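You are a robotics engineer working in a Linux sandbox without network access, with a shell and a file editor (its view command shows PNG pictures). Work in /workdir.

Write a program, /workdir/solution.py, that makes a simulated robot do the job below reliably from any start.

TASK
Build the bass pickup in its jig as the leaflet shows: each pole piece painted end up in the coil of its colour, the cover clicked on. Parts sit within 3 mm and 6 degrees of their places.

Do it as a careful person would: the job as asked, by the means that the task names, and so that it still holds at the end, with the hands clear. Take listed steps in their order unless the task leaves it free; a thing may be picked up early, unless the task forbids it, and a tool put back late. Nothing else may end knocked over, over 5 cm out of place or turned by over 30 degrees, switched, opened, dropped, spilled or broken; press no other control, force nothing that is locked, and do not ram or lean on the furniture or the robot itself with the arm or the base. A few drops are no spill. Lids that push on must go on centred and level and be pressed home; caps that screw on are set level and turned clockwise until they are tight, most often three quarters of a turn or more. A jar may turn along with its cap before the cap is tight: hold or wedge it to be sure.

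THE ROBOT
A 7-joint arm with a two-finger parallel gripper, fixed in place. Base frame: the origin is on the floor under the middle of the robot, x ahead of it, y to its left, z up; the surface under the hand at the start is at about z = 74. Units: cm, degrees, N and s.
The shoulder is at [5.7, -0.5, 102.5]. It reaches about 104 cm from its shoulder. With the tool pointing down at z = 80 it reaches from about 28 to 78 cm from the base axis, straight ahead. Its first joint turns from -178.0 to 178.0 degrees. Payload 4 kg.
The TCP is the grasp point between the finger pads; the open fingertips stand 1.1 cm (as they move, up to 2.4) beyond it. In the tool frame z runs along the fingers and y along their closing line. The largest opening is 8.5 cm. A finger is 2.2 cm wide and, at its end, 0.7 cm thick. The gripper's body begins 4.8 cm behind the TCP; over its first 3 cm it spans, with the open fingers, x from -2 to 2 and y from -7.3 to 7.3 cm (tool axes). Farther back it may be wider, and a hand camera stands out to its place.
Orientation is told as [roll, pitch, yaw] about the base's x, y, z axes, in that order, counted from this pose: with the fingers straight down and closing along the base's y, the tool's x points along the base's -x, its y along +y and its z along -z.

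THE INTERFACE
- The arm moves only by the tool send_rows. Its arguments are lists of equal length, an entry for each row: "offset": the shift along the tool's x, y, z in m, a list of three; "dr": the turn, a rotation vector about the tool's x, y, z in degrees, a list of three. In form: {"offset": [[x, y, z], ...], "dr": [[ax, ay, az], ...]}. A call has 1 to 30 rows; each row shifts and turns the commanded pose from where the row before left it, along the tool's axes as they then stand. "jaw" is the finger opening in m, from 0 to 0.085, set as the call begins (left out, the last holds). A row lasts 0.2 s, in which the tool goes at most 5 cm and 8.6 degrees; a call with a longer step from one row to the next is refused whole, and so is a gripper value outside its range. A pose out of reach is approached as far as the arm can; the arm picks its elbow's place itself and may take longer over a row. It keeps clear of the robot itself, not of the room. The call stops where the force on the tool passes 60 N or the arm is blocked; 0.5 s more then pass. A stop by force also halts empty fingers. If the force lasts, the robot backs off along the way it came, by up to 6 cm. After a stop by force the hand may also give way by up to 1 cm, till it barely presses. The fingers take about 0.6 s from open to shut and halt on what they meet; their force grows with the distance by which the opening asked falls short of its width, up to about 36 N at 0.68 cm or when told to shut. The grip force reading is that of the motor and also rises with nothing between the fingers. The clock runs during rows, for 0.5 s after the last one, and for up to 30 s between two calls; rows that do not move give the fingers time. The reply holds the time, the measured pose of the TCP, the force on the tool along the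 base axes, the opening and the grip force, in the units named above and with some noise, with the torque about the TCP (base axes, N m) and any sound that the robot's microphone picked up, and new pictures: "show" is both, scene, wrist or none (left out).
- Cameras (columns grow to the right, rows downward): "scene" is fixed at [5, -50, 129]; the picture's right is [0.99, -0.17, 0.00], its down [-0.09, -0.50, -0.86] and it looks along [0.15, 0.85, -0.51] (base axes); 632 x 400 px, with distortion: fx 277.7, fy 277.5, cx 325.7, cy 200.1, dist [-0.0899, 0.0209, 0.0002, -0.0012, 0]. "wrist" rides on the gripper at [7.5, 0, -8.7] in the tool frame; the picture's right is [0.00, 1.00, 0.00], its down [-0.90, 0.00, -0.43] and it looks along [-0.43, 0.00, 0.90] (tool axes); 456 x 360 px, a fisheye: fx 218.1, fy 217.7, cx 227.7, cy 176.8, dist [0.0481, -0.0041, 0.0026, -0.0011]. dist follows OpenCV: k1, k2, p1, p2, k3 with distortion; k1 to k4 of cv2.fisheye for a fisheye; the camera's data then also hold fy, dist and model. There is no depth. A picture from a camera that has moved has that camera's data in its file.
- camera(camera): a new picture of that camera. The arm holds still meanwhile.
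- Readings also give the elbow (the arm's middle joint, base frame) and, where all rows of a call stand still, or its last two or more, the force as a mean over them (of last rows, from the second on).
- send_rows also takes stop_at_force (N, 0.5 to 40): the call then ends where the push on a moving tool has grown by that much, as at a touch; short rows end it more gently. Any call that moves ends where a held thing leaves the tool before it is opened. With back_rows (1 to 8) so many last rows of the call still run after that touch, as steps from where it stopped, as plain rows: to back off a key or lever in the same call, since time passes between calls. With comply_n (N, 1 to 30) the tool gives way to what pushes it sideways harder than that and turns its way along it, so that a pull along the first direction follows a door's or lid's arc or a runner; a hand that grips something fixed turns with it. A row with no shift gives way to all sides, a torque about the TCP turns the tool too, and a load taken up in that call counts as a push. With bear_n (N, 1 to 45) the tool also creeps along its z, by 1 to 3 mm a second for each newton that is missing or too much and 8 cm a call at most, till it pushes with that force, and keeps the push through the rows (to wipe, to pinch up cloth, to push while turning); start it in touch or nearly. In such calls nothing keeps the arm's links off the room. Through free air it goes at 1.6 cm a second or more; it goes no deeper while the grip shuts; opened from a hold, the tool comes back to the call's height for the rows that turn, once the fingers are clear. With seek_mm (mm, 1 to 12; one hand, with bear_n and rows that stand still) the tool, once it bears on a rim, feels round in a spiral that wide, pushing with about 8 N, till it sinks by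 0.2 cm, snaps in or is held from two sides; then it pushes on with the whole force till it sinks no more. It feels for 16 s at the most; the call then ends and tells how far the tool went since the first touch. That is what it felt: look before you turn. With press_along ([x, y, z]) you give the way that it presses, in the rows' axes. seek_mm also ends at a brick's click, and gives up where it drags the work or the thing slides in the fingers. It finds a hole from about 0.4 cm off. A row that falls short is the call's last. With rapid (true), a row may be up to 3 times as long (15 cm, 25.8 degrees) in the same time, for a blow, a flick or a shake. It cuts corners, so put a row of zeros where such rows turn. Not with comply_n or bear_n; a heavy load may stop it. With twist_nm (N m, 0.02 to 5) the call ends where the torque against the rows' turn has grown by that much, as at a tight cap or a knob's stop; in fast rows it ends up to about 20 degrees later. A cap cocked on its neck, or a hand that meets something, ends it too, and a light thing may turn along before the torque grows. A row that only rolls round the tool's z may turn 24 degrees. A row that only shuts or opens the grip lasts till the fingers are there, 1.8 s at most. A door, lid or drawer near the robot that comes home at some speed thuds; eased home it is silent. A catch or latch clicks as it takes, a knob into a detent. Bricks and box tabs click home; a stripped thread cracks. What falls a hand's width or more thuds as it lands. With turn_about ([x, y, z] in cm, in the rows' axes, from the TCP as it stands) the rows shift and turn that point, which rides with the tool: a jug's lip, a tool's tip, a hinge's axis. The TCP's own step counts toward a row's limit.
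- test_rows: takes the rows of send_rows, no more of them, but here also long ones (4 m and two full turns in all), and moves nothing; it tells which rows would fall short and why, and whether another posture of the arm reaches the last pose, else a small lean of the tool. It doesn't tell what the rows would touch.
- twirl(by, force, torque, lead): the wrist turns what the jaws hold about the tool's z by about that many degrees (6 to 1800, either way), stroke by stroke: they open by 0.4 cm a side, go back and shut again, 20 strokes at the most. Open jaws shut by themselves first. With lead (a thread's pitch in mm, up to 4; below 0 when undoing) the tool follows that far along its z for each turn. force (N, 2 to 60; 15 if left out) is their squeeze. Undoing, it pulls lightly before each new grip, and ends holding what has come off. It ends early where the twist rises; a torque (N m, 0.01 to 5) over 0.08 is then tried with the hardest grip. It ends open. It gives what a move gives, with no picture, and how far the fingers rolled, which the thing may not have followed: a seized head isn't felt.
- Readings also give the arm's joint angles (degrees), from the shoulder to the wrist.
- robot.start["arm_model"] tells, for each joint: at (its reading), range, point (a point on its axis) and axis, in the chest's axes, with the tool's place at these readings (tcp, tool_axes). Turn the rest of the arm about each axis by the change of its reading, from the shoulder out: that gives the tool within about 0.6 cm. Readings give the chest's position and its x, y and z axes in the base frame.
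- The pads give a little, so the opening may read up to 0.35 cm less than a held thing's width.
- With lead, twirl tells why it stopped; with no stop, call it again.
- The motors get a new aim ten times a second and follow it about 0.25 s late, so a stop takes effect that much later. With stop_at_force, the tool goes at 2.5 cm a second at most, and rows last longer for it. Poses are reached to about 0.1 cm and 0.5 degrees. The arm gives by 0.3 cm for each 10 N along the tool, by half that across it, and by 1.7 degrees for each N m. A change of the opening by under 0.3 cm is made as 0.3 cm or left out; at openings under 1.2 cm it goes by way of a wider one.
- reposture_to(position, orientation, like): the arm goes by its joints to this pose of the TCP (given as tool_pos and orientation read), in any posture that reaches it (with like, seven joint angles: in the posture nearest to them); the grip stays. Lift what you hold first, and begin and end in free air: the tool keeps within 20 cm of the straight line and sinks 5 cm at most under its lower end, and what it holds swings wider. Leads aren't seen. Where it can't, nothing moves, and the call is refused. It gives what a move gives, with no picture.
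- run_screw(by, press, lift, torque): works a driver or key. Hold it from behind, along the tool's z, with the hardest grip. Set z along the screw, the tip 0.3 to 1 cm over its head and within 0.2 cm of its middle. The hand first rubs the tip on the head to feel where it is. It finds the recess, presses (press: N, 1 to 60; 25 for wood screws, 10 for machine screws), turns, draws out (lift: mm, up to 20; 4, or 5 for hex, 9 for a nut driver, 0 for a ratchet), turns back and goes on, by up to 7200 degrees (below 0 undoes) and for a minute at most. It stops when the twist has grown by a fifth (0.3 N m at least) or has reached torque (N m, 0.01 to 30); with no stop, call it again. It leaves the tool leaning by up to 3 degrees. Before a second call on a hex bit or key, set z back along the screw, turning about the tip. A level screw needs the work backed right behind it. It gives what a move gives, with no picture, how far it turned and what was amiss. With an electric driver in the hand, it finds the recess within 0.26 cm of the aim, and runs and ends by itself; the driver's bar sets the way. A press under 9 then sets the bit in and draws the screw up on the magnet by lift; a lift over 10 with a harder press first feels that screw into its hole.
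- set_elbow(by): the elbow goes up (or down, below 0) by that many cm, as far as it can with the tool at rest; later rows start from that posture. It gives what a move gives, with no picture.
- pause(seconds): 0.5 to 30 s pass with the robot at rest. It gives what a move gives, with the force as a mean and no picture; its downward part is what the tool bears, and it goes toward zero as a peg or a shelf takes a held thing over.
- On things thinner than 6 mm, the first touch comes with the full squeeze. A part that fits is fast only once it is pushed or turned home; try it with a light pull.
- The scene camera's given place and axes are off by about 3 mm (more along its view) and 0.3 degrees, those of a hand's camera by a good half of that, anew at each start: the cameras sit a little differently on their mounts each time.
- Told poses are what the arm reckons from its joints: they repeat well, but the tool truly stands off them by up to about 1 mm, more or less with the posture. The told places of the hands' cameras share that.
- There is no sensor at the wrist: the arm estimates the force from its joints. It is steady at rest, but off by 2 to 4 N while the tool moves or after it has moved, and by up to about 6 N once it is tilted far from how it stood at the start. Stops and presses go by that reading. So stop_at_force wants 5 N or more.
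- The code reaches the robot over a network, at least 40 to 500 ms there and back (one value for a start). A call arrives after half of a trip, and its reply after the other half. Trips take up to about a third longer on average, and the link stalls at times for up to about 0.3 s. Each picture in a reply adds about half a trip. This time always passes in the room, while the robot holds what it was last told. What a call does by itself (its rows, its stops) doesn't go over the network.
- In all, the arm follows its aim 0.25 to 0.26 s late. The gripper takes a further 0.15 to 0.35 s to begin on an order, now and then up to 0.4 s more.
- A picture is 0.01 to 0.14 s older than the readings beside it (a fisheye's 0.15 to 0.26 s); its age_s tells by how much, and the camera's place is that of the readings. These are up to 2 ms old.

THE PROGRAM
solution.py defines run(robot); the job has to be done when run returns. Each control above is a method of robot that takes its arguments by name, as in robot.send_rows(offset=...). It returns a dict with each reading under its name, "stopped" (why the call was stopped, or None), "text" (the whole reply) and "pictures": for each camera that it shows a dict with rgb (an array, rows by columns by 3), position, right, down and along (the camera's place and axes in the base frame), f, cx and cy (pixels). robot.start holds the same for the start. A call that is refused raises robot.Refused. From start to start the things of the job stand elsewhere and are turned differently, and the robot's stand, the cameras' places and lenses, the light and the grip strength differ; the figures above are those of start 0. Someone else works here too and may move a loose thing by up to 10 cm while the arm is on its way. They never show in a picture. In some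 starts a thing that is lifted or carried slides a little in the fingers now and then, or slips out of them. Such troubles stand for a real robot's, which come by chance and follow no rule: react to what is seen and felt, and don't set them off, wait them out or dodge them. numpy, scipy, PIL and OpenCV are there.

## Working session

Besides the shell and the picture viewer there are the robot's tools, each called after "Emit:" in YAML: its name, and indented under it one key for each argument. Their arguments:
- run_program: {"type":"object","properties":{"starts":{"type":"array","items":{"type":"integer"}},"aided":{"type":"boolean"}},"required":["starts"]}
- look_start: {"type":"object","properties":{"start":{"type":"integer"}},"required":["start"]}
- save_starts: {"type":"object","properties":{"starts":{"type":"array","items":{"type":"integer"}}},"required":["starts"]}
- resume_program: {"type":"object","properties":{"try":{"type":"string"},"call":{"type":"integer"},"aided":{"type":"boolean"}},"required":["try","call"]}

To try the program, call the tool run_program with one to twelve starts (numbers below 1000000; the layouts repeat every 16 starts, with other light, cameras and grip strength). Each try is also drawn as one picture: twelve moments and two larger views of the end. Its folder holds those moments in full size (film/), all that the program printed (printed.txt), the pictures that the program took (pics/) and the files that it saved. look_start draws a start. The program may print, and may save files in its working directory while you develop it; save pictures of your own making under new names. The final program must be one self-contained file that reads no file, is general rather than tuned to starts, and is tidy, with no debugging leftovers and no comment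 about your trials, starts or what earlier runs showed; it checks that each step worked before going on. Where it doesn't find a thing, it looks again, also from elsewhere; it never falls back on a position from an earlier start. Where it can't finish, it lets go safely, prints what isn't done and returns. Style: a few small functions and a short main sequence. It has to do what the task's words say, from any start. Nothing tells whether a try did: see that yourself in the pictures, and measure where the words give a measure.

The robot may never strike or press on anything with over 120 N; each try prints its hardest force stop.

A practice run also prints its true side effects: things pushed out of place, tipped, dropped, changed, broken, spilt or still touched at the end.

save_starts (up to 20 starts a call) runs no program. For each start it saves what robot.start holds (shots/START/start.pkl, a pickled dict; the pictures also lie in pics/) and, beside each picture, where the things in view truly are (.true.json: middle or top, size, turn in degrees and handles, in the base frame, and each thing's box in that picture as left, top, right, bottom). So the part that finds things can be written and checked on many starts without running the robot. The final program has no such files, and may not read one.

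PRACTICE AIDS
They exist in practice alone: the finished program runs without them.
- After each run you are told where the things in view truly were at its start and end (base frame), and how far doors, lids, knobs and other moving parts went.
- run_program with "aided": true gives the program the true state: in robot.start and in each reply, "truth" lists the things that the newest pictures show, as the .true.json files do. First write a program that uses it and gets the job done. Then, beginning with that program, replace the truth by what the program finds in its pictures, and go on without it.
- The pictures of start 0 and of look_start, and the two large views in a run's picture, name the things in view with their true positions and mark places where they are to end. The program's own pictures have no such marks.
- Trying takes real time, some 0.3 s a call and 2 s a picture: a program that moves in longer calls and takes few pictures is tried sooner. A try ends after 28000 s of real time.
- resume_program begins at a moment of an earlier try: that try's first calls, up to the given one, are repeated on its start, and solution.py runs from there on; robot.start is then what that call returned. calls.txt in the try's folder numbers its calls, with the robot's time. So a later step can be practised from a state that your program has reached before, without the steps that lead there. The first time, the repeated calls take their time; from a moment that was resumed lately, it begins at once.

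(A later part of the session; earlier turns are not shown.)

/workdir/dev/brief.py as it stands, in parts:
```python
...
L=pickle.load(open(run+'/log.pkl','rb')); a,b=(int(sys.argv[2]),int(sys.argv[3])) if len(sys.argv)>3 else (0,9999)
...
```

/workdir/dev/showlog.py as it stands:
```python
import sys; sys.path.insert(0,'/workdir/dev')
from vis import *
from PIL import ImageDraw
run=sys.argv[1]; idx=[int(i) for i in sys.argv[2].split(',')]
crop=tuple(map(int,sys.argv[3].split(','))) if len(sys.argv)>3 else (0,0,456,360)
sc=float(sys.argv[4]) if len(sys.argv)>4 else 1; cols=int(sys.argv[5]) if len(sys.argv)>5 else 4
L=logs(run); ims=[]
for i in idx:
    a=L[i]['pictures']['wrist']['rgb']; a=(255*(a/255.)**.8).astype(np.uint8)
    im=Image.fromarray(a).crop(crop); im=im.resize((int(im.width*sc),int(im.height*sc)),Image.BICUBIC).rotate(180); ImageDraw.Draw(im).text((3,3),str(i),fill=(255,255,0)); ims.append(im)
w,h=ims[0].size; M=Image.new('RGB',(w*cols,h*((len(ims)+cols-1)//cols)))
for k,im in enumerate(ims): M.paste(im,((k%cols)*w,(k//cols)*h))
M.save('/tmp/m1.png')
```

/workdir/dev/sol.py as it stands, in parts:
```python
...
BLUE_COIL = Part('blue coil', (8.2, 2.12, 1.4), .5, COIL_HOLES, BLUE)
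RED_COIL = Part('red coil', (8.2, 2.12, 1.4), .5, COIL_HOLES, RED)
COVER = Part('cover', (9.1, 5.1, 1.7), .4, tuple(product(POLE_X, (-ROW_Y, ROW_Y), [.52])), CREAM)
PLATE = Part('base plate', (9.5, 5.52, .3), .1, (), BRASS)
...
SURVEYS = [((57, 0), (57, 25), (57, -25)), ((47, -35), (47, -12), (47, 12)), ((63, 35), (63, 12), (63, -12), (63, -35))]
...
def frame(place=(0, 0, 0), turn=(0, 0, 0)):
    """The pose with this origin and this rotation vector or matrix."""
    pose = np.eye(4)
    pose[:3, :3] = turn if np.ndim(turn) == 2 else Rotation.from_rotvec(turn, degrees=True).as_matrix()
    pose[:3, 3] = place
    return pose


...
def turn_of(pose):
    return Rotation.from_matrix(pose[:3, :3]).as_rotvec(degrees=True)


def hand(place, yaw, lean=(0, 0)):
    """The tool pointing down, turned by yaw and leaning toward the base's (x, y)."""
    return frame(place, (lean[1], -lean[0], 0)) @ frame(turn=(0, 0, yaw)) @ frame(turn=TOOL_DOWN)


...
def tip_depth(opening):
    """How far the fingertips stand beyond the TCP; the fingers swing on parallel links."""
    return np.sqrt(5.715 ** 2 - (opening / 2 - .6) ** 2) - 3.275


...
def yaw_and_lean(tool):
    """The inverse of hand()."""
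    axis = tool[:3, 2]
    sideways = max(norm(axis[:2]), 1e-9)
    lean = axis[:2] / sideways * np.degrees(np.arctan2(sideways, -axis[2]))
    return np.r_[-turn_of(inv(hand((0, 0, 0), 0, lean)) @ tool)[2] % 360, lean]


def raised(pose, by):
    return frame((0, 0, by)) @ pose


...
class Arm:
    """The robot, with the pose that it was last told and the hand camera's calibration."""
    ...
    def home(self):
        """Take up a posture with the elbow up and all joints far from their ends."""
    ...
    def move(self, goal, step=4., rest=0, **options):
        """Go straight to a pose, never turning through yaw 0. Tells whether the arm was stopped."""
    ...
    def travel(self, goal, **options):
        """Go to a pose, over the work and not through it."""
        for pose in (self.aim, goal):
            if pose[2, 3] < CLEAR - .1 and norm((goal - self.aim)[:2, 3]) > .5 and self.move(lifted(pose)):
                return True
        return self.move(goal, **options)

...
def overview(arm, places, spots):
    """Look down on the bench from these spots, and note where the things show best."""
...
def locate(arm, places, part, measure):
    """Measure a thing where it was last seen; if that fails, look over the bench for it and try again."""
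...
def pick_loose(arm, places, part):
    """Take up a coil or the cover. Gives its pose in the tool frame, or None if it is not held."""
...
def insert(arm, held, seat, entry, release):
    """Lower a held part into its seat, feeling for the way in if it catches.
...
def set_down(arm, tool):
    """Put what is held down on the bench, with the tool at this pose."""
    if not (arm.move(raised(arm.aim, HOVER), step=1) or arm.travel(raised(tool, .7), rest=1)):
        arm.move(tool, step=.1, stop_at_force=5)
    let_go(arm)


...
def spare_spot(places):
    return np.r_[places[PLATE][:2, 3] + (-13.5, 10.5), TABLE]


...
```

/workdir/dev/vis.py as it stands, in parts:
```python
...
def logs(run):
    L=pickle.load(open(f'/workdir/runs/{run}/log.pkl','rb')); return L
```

```bash
cd /workdir/dev && cat > ends.py <<'E'
import sys; sys.path.insert(0,'/workdir/dev')
from vis import *
from PIL import ImageDraw
ims=[]
for spec in sys.argv[2:]:
    s,i=spec.split(':'); L=logs(f'{sys.argv[1]}_start{s}'); i=int(i)
    while not L[i].get('pictures'): i+=1
    a=L[i]['pictures']['wrist']['rgb']; a=(255*(a/255.)**.8).astype(np.uint8)
    im=Image.fromarray(a).crop((68,0,388,280)).resize((448,392),Image.BICUBIC).rotate(180); ImageDraw.Draw(im).text((3,3),f'{s}:{i}',fill=(255,255,0)); ims.append(im)
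    print(s,i,L[i]['tag'],[(t['name'][:4],t['centre'],t['yaw'],t['tilt']) for t in L[i]['truth'] if 'p coil' in t['name']])
w,h=ims[0].size; cols=min(3,len(ims)); M=Image.new('RGB',(w*cols,h*((len(ims)+cols-1)//cols)))
for k,im in enumerate(ims): M.paste(im,((k%cols)*w,(k//cols)*h))
M.save('/tmp/m1.png')
E
python3 ends.py 023 112:37 115:24 117:37 121:73 97:104 113:134; for s in 97 113 117; do python3 brief.py 023_start$s 20 200 | sed 's/best_grip  -> [^;]*; //g' | cut -c1-220; echo; done
```

```text
112 38 look<view<measure_loose [('red ', [64.3, -24.6, 75.5], -80.0, 0), ('blue', [71.9, -17.8, 75.1], -175.0, 90)]
115 25 look<view<measure_loose [('red ', [57.2, -8.8, 75.5], 115.0, 0), ('blue', [67.4, -1.8, 77.0], -52.0, 78)]
117 38 look<view<measure_loose [('red ', [63.5, -16.5, 75.5], -94.0, 0), ('blue', [63.4, -0.2, 75.3], -77.0, 53)]
121 74 look<view<measure_loose [('red ', [55.5, -10.7, 75.1], -8.0, 90), ('blue', [62.2, -2.0, 77.6], -90.0, 0)]
97 104 look<view<measure_loose [('red ', [60.3, -13.8, 75.1], 180.0, 28), ('blue', [65.0, -11.1, 74.7], 0.0, 0)]
21 jaws<close_on<pick_loose 58.63 -21.24 78.08 w 2.12   | close_on  -> True ; pick_loose blue coil -> (-0.08 -0.03 1.83 yaw 0.3 tilt 0.2)
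24 look<carry_in<mount_coil 67.19 -2.08 83.25 w 0.0 injected drop  |  [blue coil [62.3, -11.2, 75.8] 0 t55]
26 jaws<let_go<carry_in 67.19 -2.09 83.25 w 1.0   | 
34 look<view<measure_loose 57.59 -9.16 83.2 w 8.48   | best_grip  -> 148.81 (60.66 -7.09 77.51 yaw -3.5 tilt 50.1) 3.32
39 shove<pick_loose<mount_c 62.36 -11.12 81.28 w 0.8   | shove blue coil -> None ; pick_loose blue coil -> None [blue coil [65.0, -11.1, 74.7] 0 t0]
46 look<view<measure_loose 59.96 -7.02 82.37 w 8.53   | best_grip  -> 201.00 (63.99 -5.07 77.24 yaw 0.3 tilt 0.4) 3.32
51 shove<pick_loose<mount_c 59.43 -11.08 77.21 w 0.76 row 4: the force on the tool c  |  [red coil [60.2, -13.8, 75.1] 180 t27]
52 shove<pick_loose<mount_c 58.94 -11.06 79.6 w 0.76   | shove blue coil -> None ; pick_loose blue coil -> None
58 look<view<measure_loose 60.05 -7.01 82.49 w 8.48   | best_grip  -> 201.51 (64.01 -5.05 77.22 yaw 0.2 tilt 0.3) 3.32
63 shove<pick_loose<mount_c 58.66 -10.94 77.25 w 0.92 row 4: the force on the tool c  | 
64 shove<pick_loose<mount_c 58.17 -10.88 79.72 w 0.92   | shove blue coil -> None ; pick_loose blue coil -> None
70 look<view<measure_loose 60.05 -7.01 82.38 w 8.53   | best_grip  -> 200.36 (63.01 -5.07 77.24 yaw 0.2 tilt 0.1) 3.32
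75 shove<pick_loose<mount_c 59.44 -11.09 77.14 w 0.92 row 4: the force on the tool c  | 
76 shove<pick_loose<mount_c 58.95 -11.09 79.64 w 0.92   | shove blue coil -> None ; pick_loose blue coil -> None
82 look<view<measure_loose 60.06 -6.99 82.43 w 8.53   | best_grip  -> 211.47 (64.04 -5.00 77.15 yaw 0.2 tilt 0.5) 3.32
87 shove<pick_loose<mount_c 58.66 -10.84 77.28 w 0.8 row 4: the force on the tool c  | 
88 shove<pick_loose<mount_c 58.2 -10.83 79.74 w 0.8   | shove blue coil -> None ; pick_loose blue coil -> None
94 look<view<measure_loose 60.0 -7.05 82.5 w 8.53   | best_grip  -> 201.12 (63.02 -5.07 77.24 yaw 0.2 tilt 0.2) 3.32
99 shove<pick_loose<mount_c 59.74 -11.13 77.12 w 0.76 row 5: the force on the tool c  | 
100 shove<pick_loose<mount_c 59.24 -11.1 79.63 w 0.76   | shove blue coil -> None ; pick_loose blue coil -> None
107 look<view<measure_loose 60.04 -7.0 82.4 w 8.53   | best_grip  -> 194.10 (63.04 -5.06 77.30 yaw 0.2 tilt 0.2) 3.32
112 shove<pick_loose<mount_c 58.68 -10.89 77.25 w 0.8 row 4: the force on the tool c  | 
113 shove<pick_loose<mount_c 58.18 -10.91 79.81 w 0.8   | shove blue coil -> None ; pick_loose blue coil -> None

21 look<carry_in<mount_coil 67.24 -2.08 83.32 w 0.0 injected drop  |  [blue coil [60.9, -16.5, 75.5] -6 t0] [red coil [60.1, -12.5, 74.7] -174 t0]
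23 jaws<let_go<carry_in 67.24 -2.08 83.31 w 1.01   | 
37 look<view<measure_loose 55.62 -20.54 83.28 w 8.48   | best_grip  -> -2.41 (61.10 -16.51 78.08 yaw -6.8 tilt 0.8) 2.82
41 jaws<close_on<pick_loose 61.13 -16.53 78.17 w 2.13   | close_on  -> True ; pick_loose blue coil -> (-0.04 -0.01 1.86 yaw 180.0 tilt 0.1)
44 look<carry_in<mount_coil 67.29 -2.09 83.27 w 0.0 injected drop  |  [blue coil [61.8, -14.5, 75.9] -13 t10]
46 jaws<let_go<carry_in 67.29 -2.09 83.27 w 1.01   | 
60 look<view<measure_loose 55.98 -18.66 83.69 w 8.51   | best_grip  -> 1.48 (60.06 -14.47 78.53 yaw -13.0 tilt 7.1) 3.32
64 jaws<close_on<pick_loose 60.11 -14.5 78.66 w 2.13   | close_on  -> True ; pick_loose blue coil -> (1.95 0.00 1.90 yaw -179.9 tilt 0.1)
67 look<carry_in<mount_coil 67.28 -0.07 83.24 w 0.0 injected drop  |  [blue coil [65.8, -12.1, 75.7] -5 t14]
69 jaws<let_go<carry_in 67.28 -0.07 83.24 w 1.01   | 
73 look<view<measure_loose 61.33 -8.13 83.48 w 8.48   | best_grip  -> 82.23 (64.40 -6.18 78.84 yaw -5.1 tilt 4.9) 3.32
78 shove<pick_loose<mount_c 66.12 -12.15 81.81 w 0.87   | shove blue coil -> None ; pick_loose blue coil -> None [blue coil [68.8, -12.1, 74.7] -3 t0] [cover [74.3, -18.1, 75.6] -39 t0]
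85 look<view<measure_loose 63.66 -16.23 82.51 w 8.51   | best_grip  -> -1.35 (67.58 -18.11 77.25 yaw -3.2 tilt 0.6) 3.32
89 shove<pick_loose<mount_c 62.5 -11.83 77.89 w 0.81 row 9: the force on the tool c  | 
92 shove<pick_loose<mount_c 68.98 -12.22 80.58 w 0.81   | shove blue coil -> None ; pick_loose blue coil -> None
99 look<view<measure_loose 63.68 -16.15 82.44 w 8.51   | best_grip  -> -0.57 (67.59 -18.11 77.22 yaw -3.2 tilt 0.7) 3.32
103 shove<pick_loose<mount_c 61.67 -11.75 78.13 w 0.84 row 8: the force on the tool c  | 
106 shove<pick_loose<mount_c 68.17 -12.12 80.83 w 0.87   | shove blue coil -> None ; pick_loose blue coil -> None
113 look<view<measure_loose 63.76 -16.2 82.46 w 8.48   | best_grip  -> -1.35 (67.58 -18.09 77.23 yaw -3.2 tilt 0.6) 3.32
117 shove<pick_loose<mount_c 62.55 -11.86 77.91 w 0.81 row 9: the force on the tool c  | 
120 shove<pick_loose<mount_c 68.98 -12.21 80.56 w 0.81   | shove blue coil -> None ; pick_loose blue coil -> None
127 look<view<measure_loose 63.64 -16.14 82.35 w 8.48   | best_grip  -> -1.35 (67.57 -18.10 77.32 yaw -3.2 tilt 0.1) 3.32
131 shove<pick_loose<mount_c 61.65 -11.76 78.03 w 0.87 row 9: the force on the tool c  | 
134 shove<pick_loose<mount_c 68.2 -12.05 80.78 w 0.87   | shove blue coil -> None ; pick_loose blue coil -> None

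21 look<carry_in<mount_coil 72.15 2.99 83.23 w 0.0 injected drop  |  [blue coil [66.7, -1.4, 77.5] -62 t171]
23 jaws<let_go<carry_in 72.15 2.99 83.23 w 1.0   | 
27 look<view<measure_loose 58.06 -3.29 85.19 w 8.51   | best_grip  -> -4.27 (66.31 -1.49 79.95 yaw -62.0 tilt 9.4) 3.32
31 jaws<close_on<pick_loose 66.29 -1.45 79.98 w 2.07   | close_on  -> True ; pick_loose blue coil -> (0.09 0.01 1.82 yaw 179.8 tilt 0.1)
34 look<carry_in<mount_coil 72.11 3.2 83.25 w 0.0 injected drop  |  [blue coil [63.4, -0.2, 75.3] -77 t53]
36 jaws<let_go<carry_in 72.11 3.2 83.26 w 1.0   | 
53 look<view<measure_loose 55.4 -0.8 82.71 w 8.51   | best_grip  -> 33.43 (56.15 -1.85 77.25 yaw -77.0 tilt 33.1) 2.82
59 shove<pick_loose<mount_c 63.4 -0.34 80.07 w 0.89   | shove blue coil -> None ; pick_loose blue coil -> None [red coil [63.6, -17.2, 75.5] -93 t0] [blue coil [64.1, -6.0, 75.1] -78 t90] [cover [77.1, -17.3, 75.6] -94 t
Traceback (most recent call last):
  File "/workdir/dev/ends.py", line 7, in <module>
    while not L[i].get('pictures'): i+=1
              ~^^^
IndexError: list index out of range
```

View /tmp/m1.png

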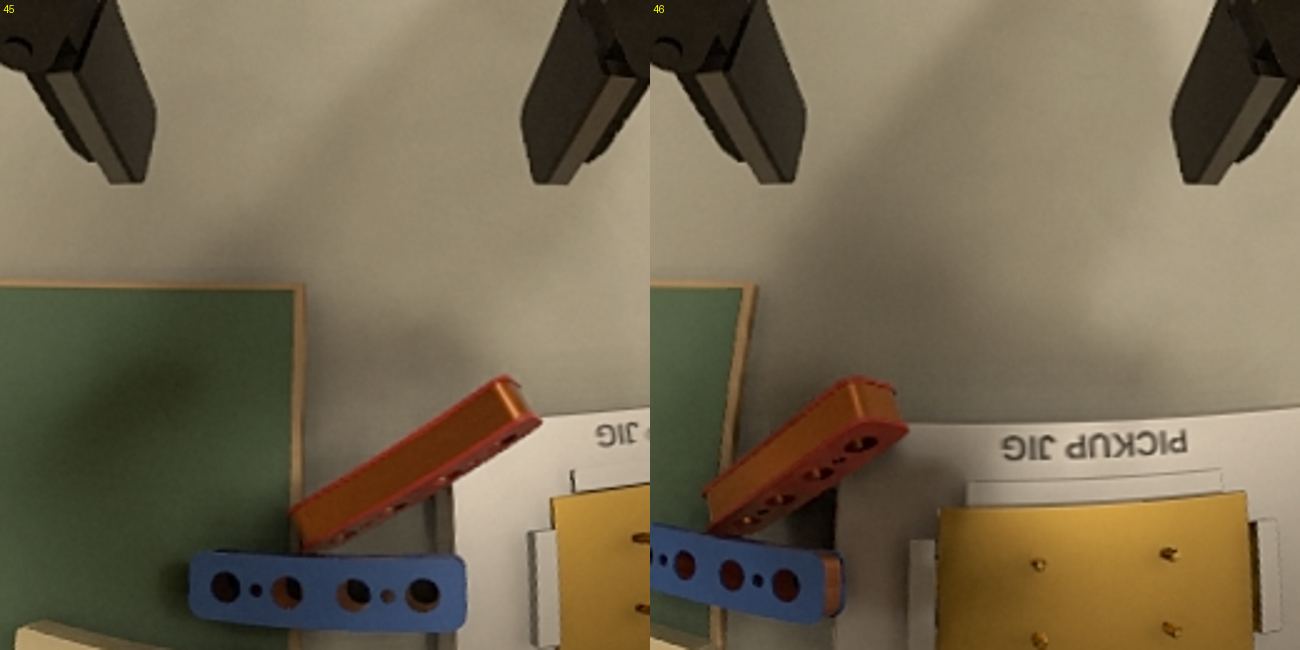

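```bash
cd /workdir/dev && python3 ends.py 023 112:37 115:24 117:61 121:73 97:104 113:124
```

```text
112 38 look<view<measure_loose [('red ', [64.3, -24.6, 75.5], -80.0, 0), ('blue', [71.9, -17.8, 75.1], -175.0, 90)]
115 25 look<view<measure_loose [('red ', [57.2, -8.8, 75.5], 115.0, 0), ('blue', [67.4, -1.8, 77.0], -52.0, 78)]
117 61 look<view<measure_loose [('red ', [63.6, -17.2, 75.5], -93.0, 0), ('blue', [64.1, -6.0, 75.1], -78.0, 90)]
121 74 look<view<measure_loose [('red ', [55.5, -10.7, 75.1], -8.0, 90), ('blue', [62.2, -2.0, 77.6], -90.0, 0)]
97 104 look<view<measure_loose [('red ', [60.3, -13.8, 75.1], 180.0, 28), ('blue', [65.0, -11.1, 74.7], 0.0, 0)]
113 124 look<view<measure_loose [('red ', [60.2, -12.5, 74.7], -174.0, 0), ('blue', [68.8, -12.1, 74.7], -3.0, 0)]
```

View /tmp/m1.png

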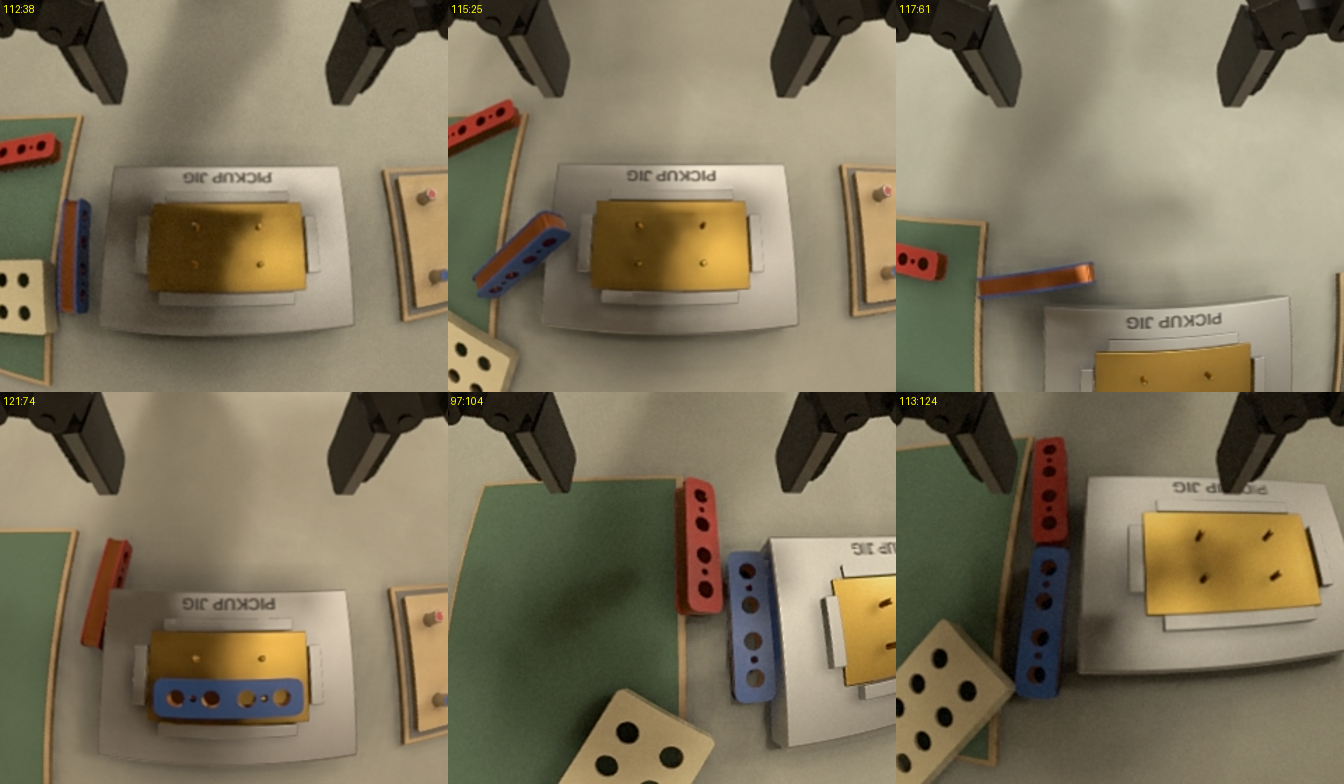

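```bash
cd /workdir/dev && python3 showlog.py 023_start117 16,29,27,61 150,60,310,240 3 4 ; python3 - <<'E'
import sys; sys.path.insert(0,'/workdir/dev')
from vis import *
L=logs('023_start117')
for i in (16,26,27,29): print(i,L[i]['tag'],bool(L[i].get('pictures')),[(t['name'],t['centre'],t['size'],t['tilt']) for t in L[i].get('truth',[]) if 'blue pickup' in t['name']])
E
```

```text
16 look<pick_loose<mount_coil True [('blue pickup coil', [69.5, -17.5, 75.5], [8.2, 2.1, 1.4], 0)]
26 look<view<measure_loose True [('blue pickup coil', [66.7, -1.4, 77.5], [8.2, 2.1, 1.4], 171)]
27 look<view<measure_loose True [('blue pickup coil', [66.7, -1.4, 77.5], [8.2, 2.1, 1.4], 171)]
29 look<pick_loose<mount_coil True [('blue pickup coil', [66.7, -1.4, 77.5], [8.2, 2.1, 1.4], 171)]
```

View /tmp/m1.png

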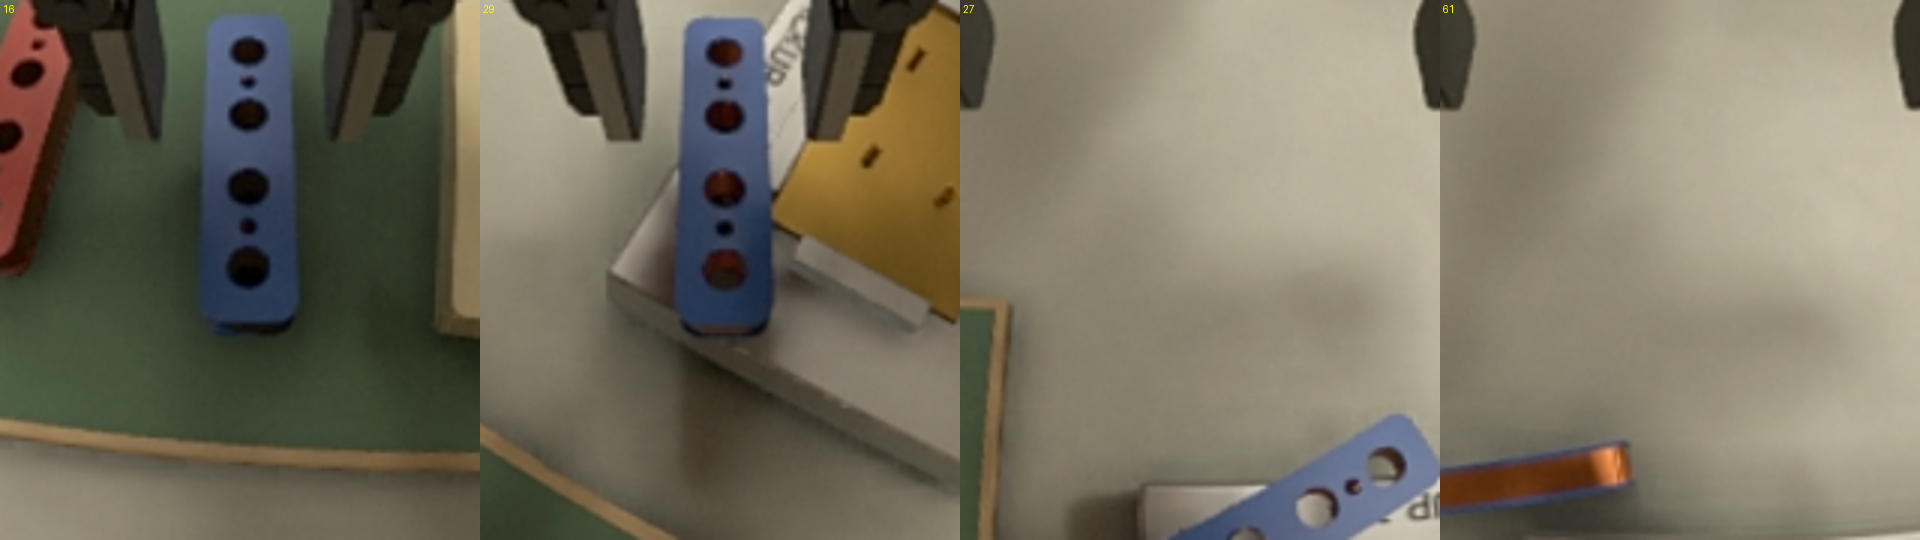

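```bash
cd /workdir/dev && cat > xdrag.py <<'E'


def xdrag(arm, places, part, way, force, yaw=0, lean=0):
    pose = locate(arm, places, part, measure_loose)
    tools = [frame(pose[:3, 3]) @ hand((0, 0, 0), np.degrees(np.arctan2(pose[1, 0], pose[0, 0])) + yaw + f, (lean, 0)) @ frame((0, 0, -tip_depth(0))) for f in (0, 180)]
    tool = min(tools, key=lambda t: abs(yaw_and_lean(t)[0] - 180))
    arm.travel(raised(tool, .5), jaw=0, rest=2)
    arm.move(raised(tool, -.5), step=.1, stop_at_force=5)
    down = (arm.aim[:3, :3].T @ (0, 0, -1)).tolist()
    arm.move(frame(way) @ arm.aim, step=.3, bear_n=force, press_along=down)
    r = arm.reply
    arm.move(raised(arm.aim, 2.5), step=1)
    new = locate(arm, places, part, measure_loose)
    print(part.name, way, force, yaw, lean, 'at', pose[:3, 3].round(1), 'moved', (new - pose)[:3, 3].round(2), 'turn', turn_of(inv(pose) @ new).round(), 'F', r['ft_force'], r['stopped'])

def run(robot):
    arm, places = Arm(robot), {}
    arm.home()
    overview(arm, places, SURVEYS[0])
    locate(arm, places, PLATE, measure_plate)
    xdrag(arm, places, BLUE_COIL, (0, 3, 0), 8)
    xdrag(arm, places, COVER, (0, 3, 0), 8, 0, 20)
    held = pick_loose(arm, places, RED_COIL)
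    places[RED_COIL] = frame(spare_spot(places) + (0, 0, 1.4), (0, 0, 90 if held[0, 0] < 0 else -90))
    goal = min((places[RED_COIL] @ frame(turn=(0, 0, f)) @ inv(held) for f in (0, 180)), key=lambda t: abs(yaw_and_lean(t)[0] - 150))
    set_down(arm, goal)
    xdrag(arm, places, RED_COIL, (0, -4, 0), 8)
    xdrag(arm, places, RED_COIL, (-3, 0, 0), 8)
    xdrag(arm, places, RED_COIL, (3, 0, 0), 5, 90)
    xdrag(arm, places, RED_COIL, (0, 3, 0), 12, 90, 15)
E
cat sol.py xdrag.py > ../solution.py
```

```text
(no output)
```

Emit:
run_program:
  starts: [7]
  aided: true

```text
start 7: the program ran to its end; ended at 255 s after 146 calls; force stops 0; side effects: none; picture: runs/024_start7/film.png
truly, at the start (base frame, cm): red pickup coil middle [53.5, -31.5, 75.5], turned -94.0 degrees; blue pickup coil middle [59.5, -32.5, 75.5], turned -86.0 degrees; pickup cover middle [67.0, -32.0, 75.6], turned -95.0 degrees; pickup base plate middle [61.0, -12.0, 77.2], turned -90.0 degrees; pickup jig middle [61.0, -12.0, 75.6], turned -90.0 degrees; pole rack middle [61.0, 9.0, 74.7], turned -90.0 degrees; coil board middle [61.0, -32.0, 74.4], turned -90.0 degrees
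truly, at the end (base frame, cm): red pickup coil middle [50.8, 3.3, 74.7], turned -88.0 degrees; red tipped pole piece middle [58.0, 15.0, 75.8], turned -90.0 degrees; red tipped pole piece middle [58.0, 3.0, 75.8], turned -90.0 degrees; blue pickup coil middle [59.6, -29.7, 75.5], turned -86.0 degrees; blue tipped pole piece middle [58.0, 11.0, 75.8], turned -90.0 degrees; blue tipped pole piece middle [58.0, 7.0, 75.8], turned -90.0 degrees; pickup cover middle [68.0, -29.6, 75.6], turned -95.0 degrees; pole rack middle [61.0, 9.0, 74.7], turned -90.0 degrees; pickup base plate middle [61.0, -12.0, 77.2], turned -90.0 degrees; pickup jig middle [61.0, -12.0, 75.6], turned -90.0 degrees; t-shirt middle [59.8, 35.5, 75.1], its own corners (two of the hem, then the upper outer ends) [[75.5, 40.0, 74.9], [75.5, 30.8, 75.0], [65.3, 25.5, 75.0], [65.3, 45.6, 75.0]], the middle of its top edge [78.1, 35.5, 74.2], 29% lying open; coil board middle [61.0, -32.0, 74.4], turned -90.0 degrees
blue coil (0, 3, 0) 8 0 0 at [ 59.6 -32.3  76.1] moved [ 0.09  2.71 -0.03] turn [ 0. -0.  0.] F [2.4, -2.6, 7.4] None
cover (0, 3, 0) 8 0 20 at [ 67.1 -31.7  76.4] moved [1.06 2.38 0.02] turn [-0.  0.  0.] F [-0.8, -3.3, 8.8] None
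red coil (0, -4, 0) 8 0 0 at [47.7 -1.3 75.3] moved [ 0.02 -4.   -0.02] turn [-0.  0. -0.] F [0.5, 2.8, 9.4] None
red coil (-3, 0, 0) 8 0 0 at [47.7 -5.3 75.3] moved [-2.84 -0.01 -0.03] turn [-1.  0.  0.] F [1.7, 1.3, 8.8] None
red coil (3, 0, 0) 5 90 0 at [44.9 -5.3 75.3] moved [ 5.82  6.01 -0.04] turn [ 0. -0.  2.] F [0.7, 1.0, 3.3] None
red coil (0, 3, 0) 12 90 15 at [50.7  0.8 75.2] moved [0.16 2.84 0.01] turn [-0. -1.  1.] F [-0.4, -1.9, 14.7] None
```

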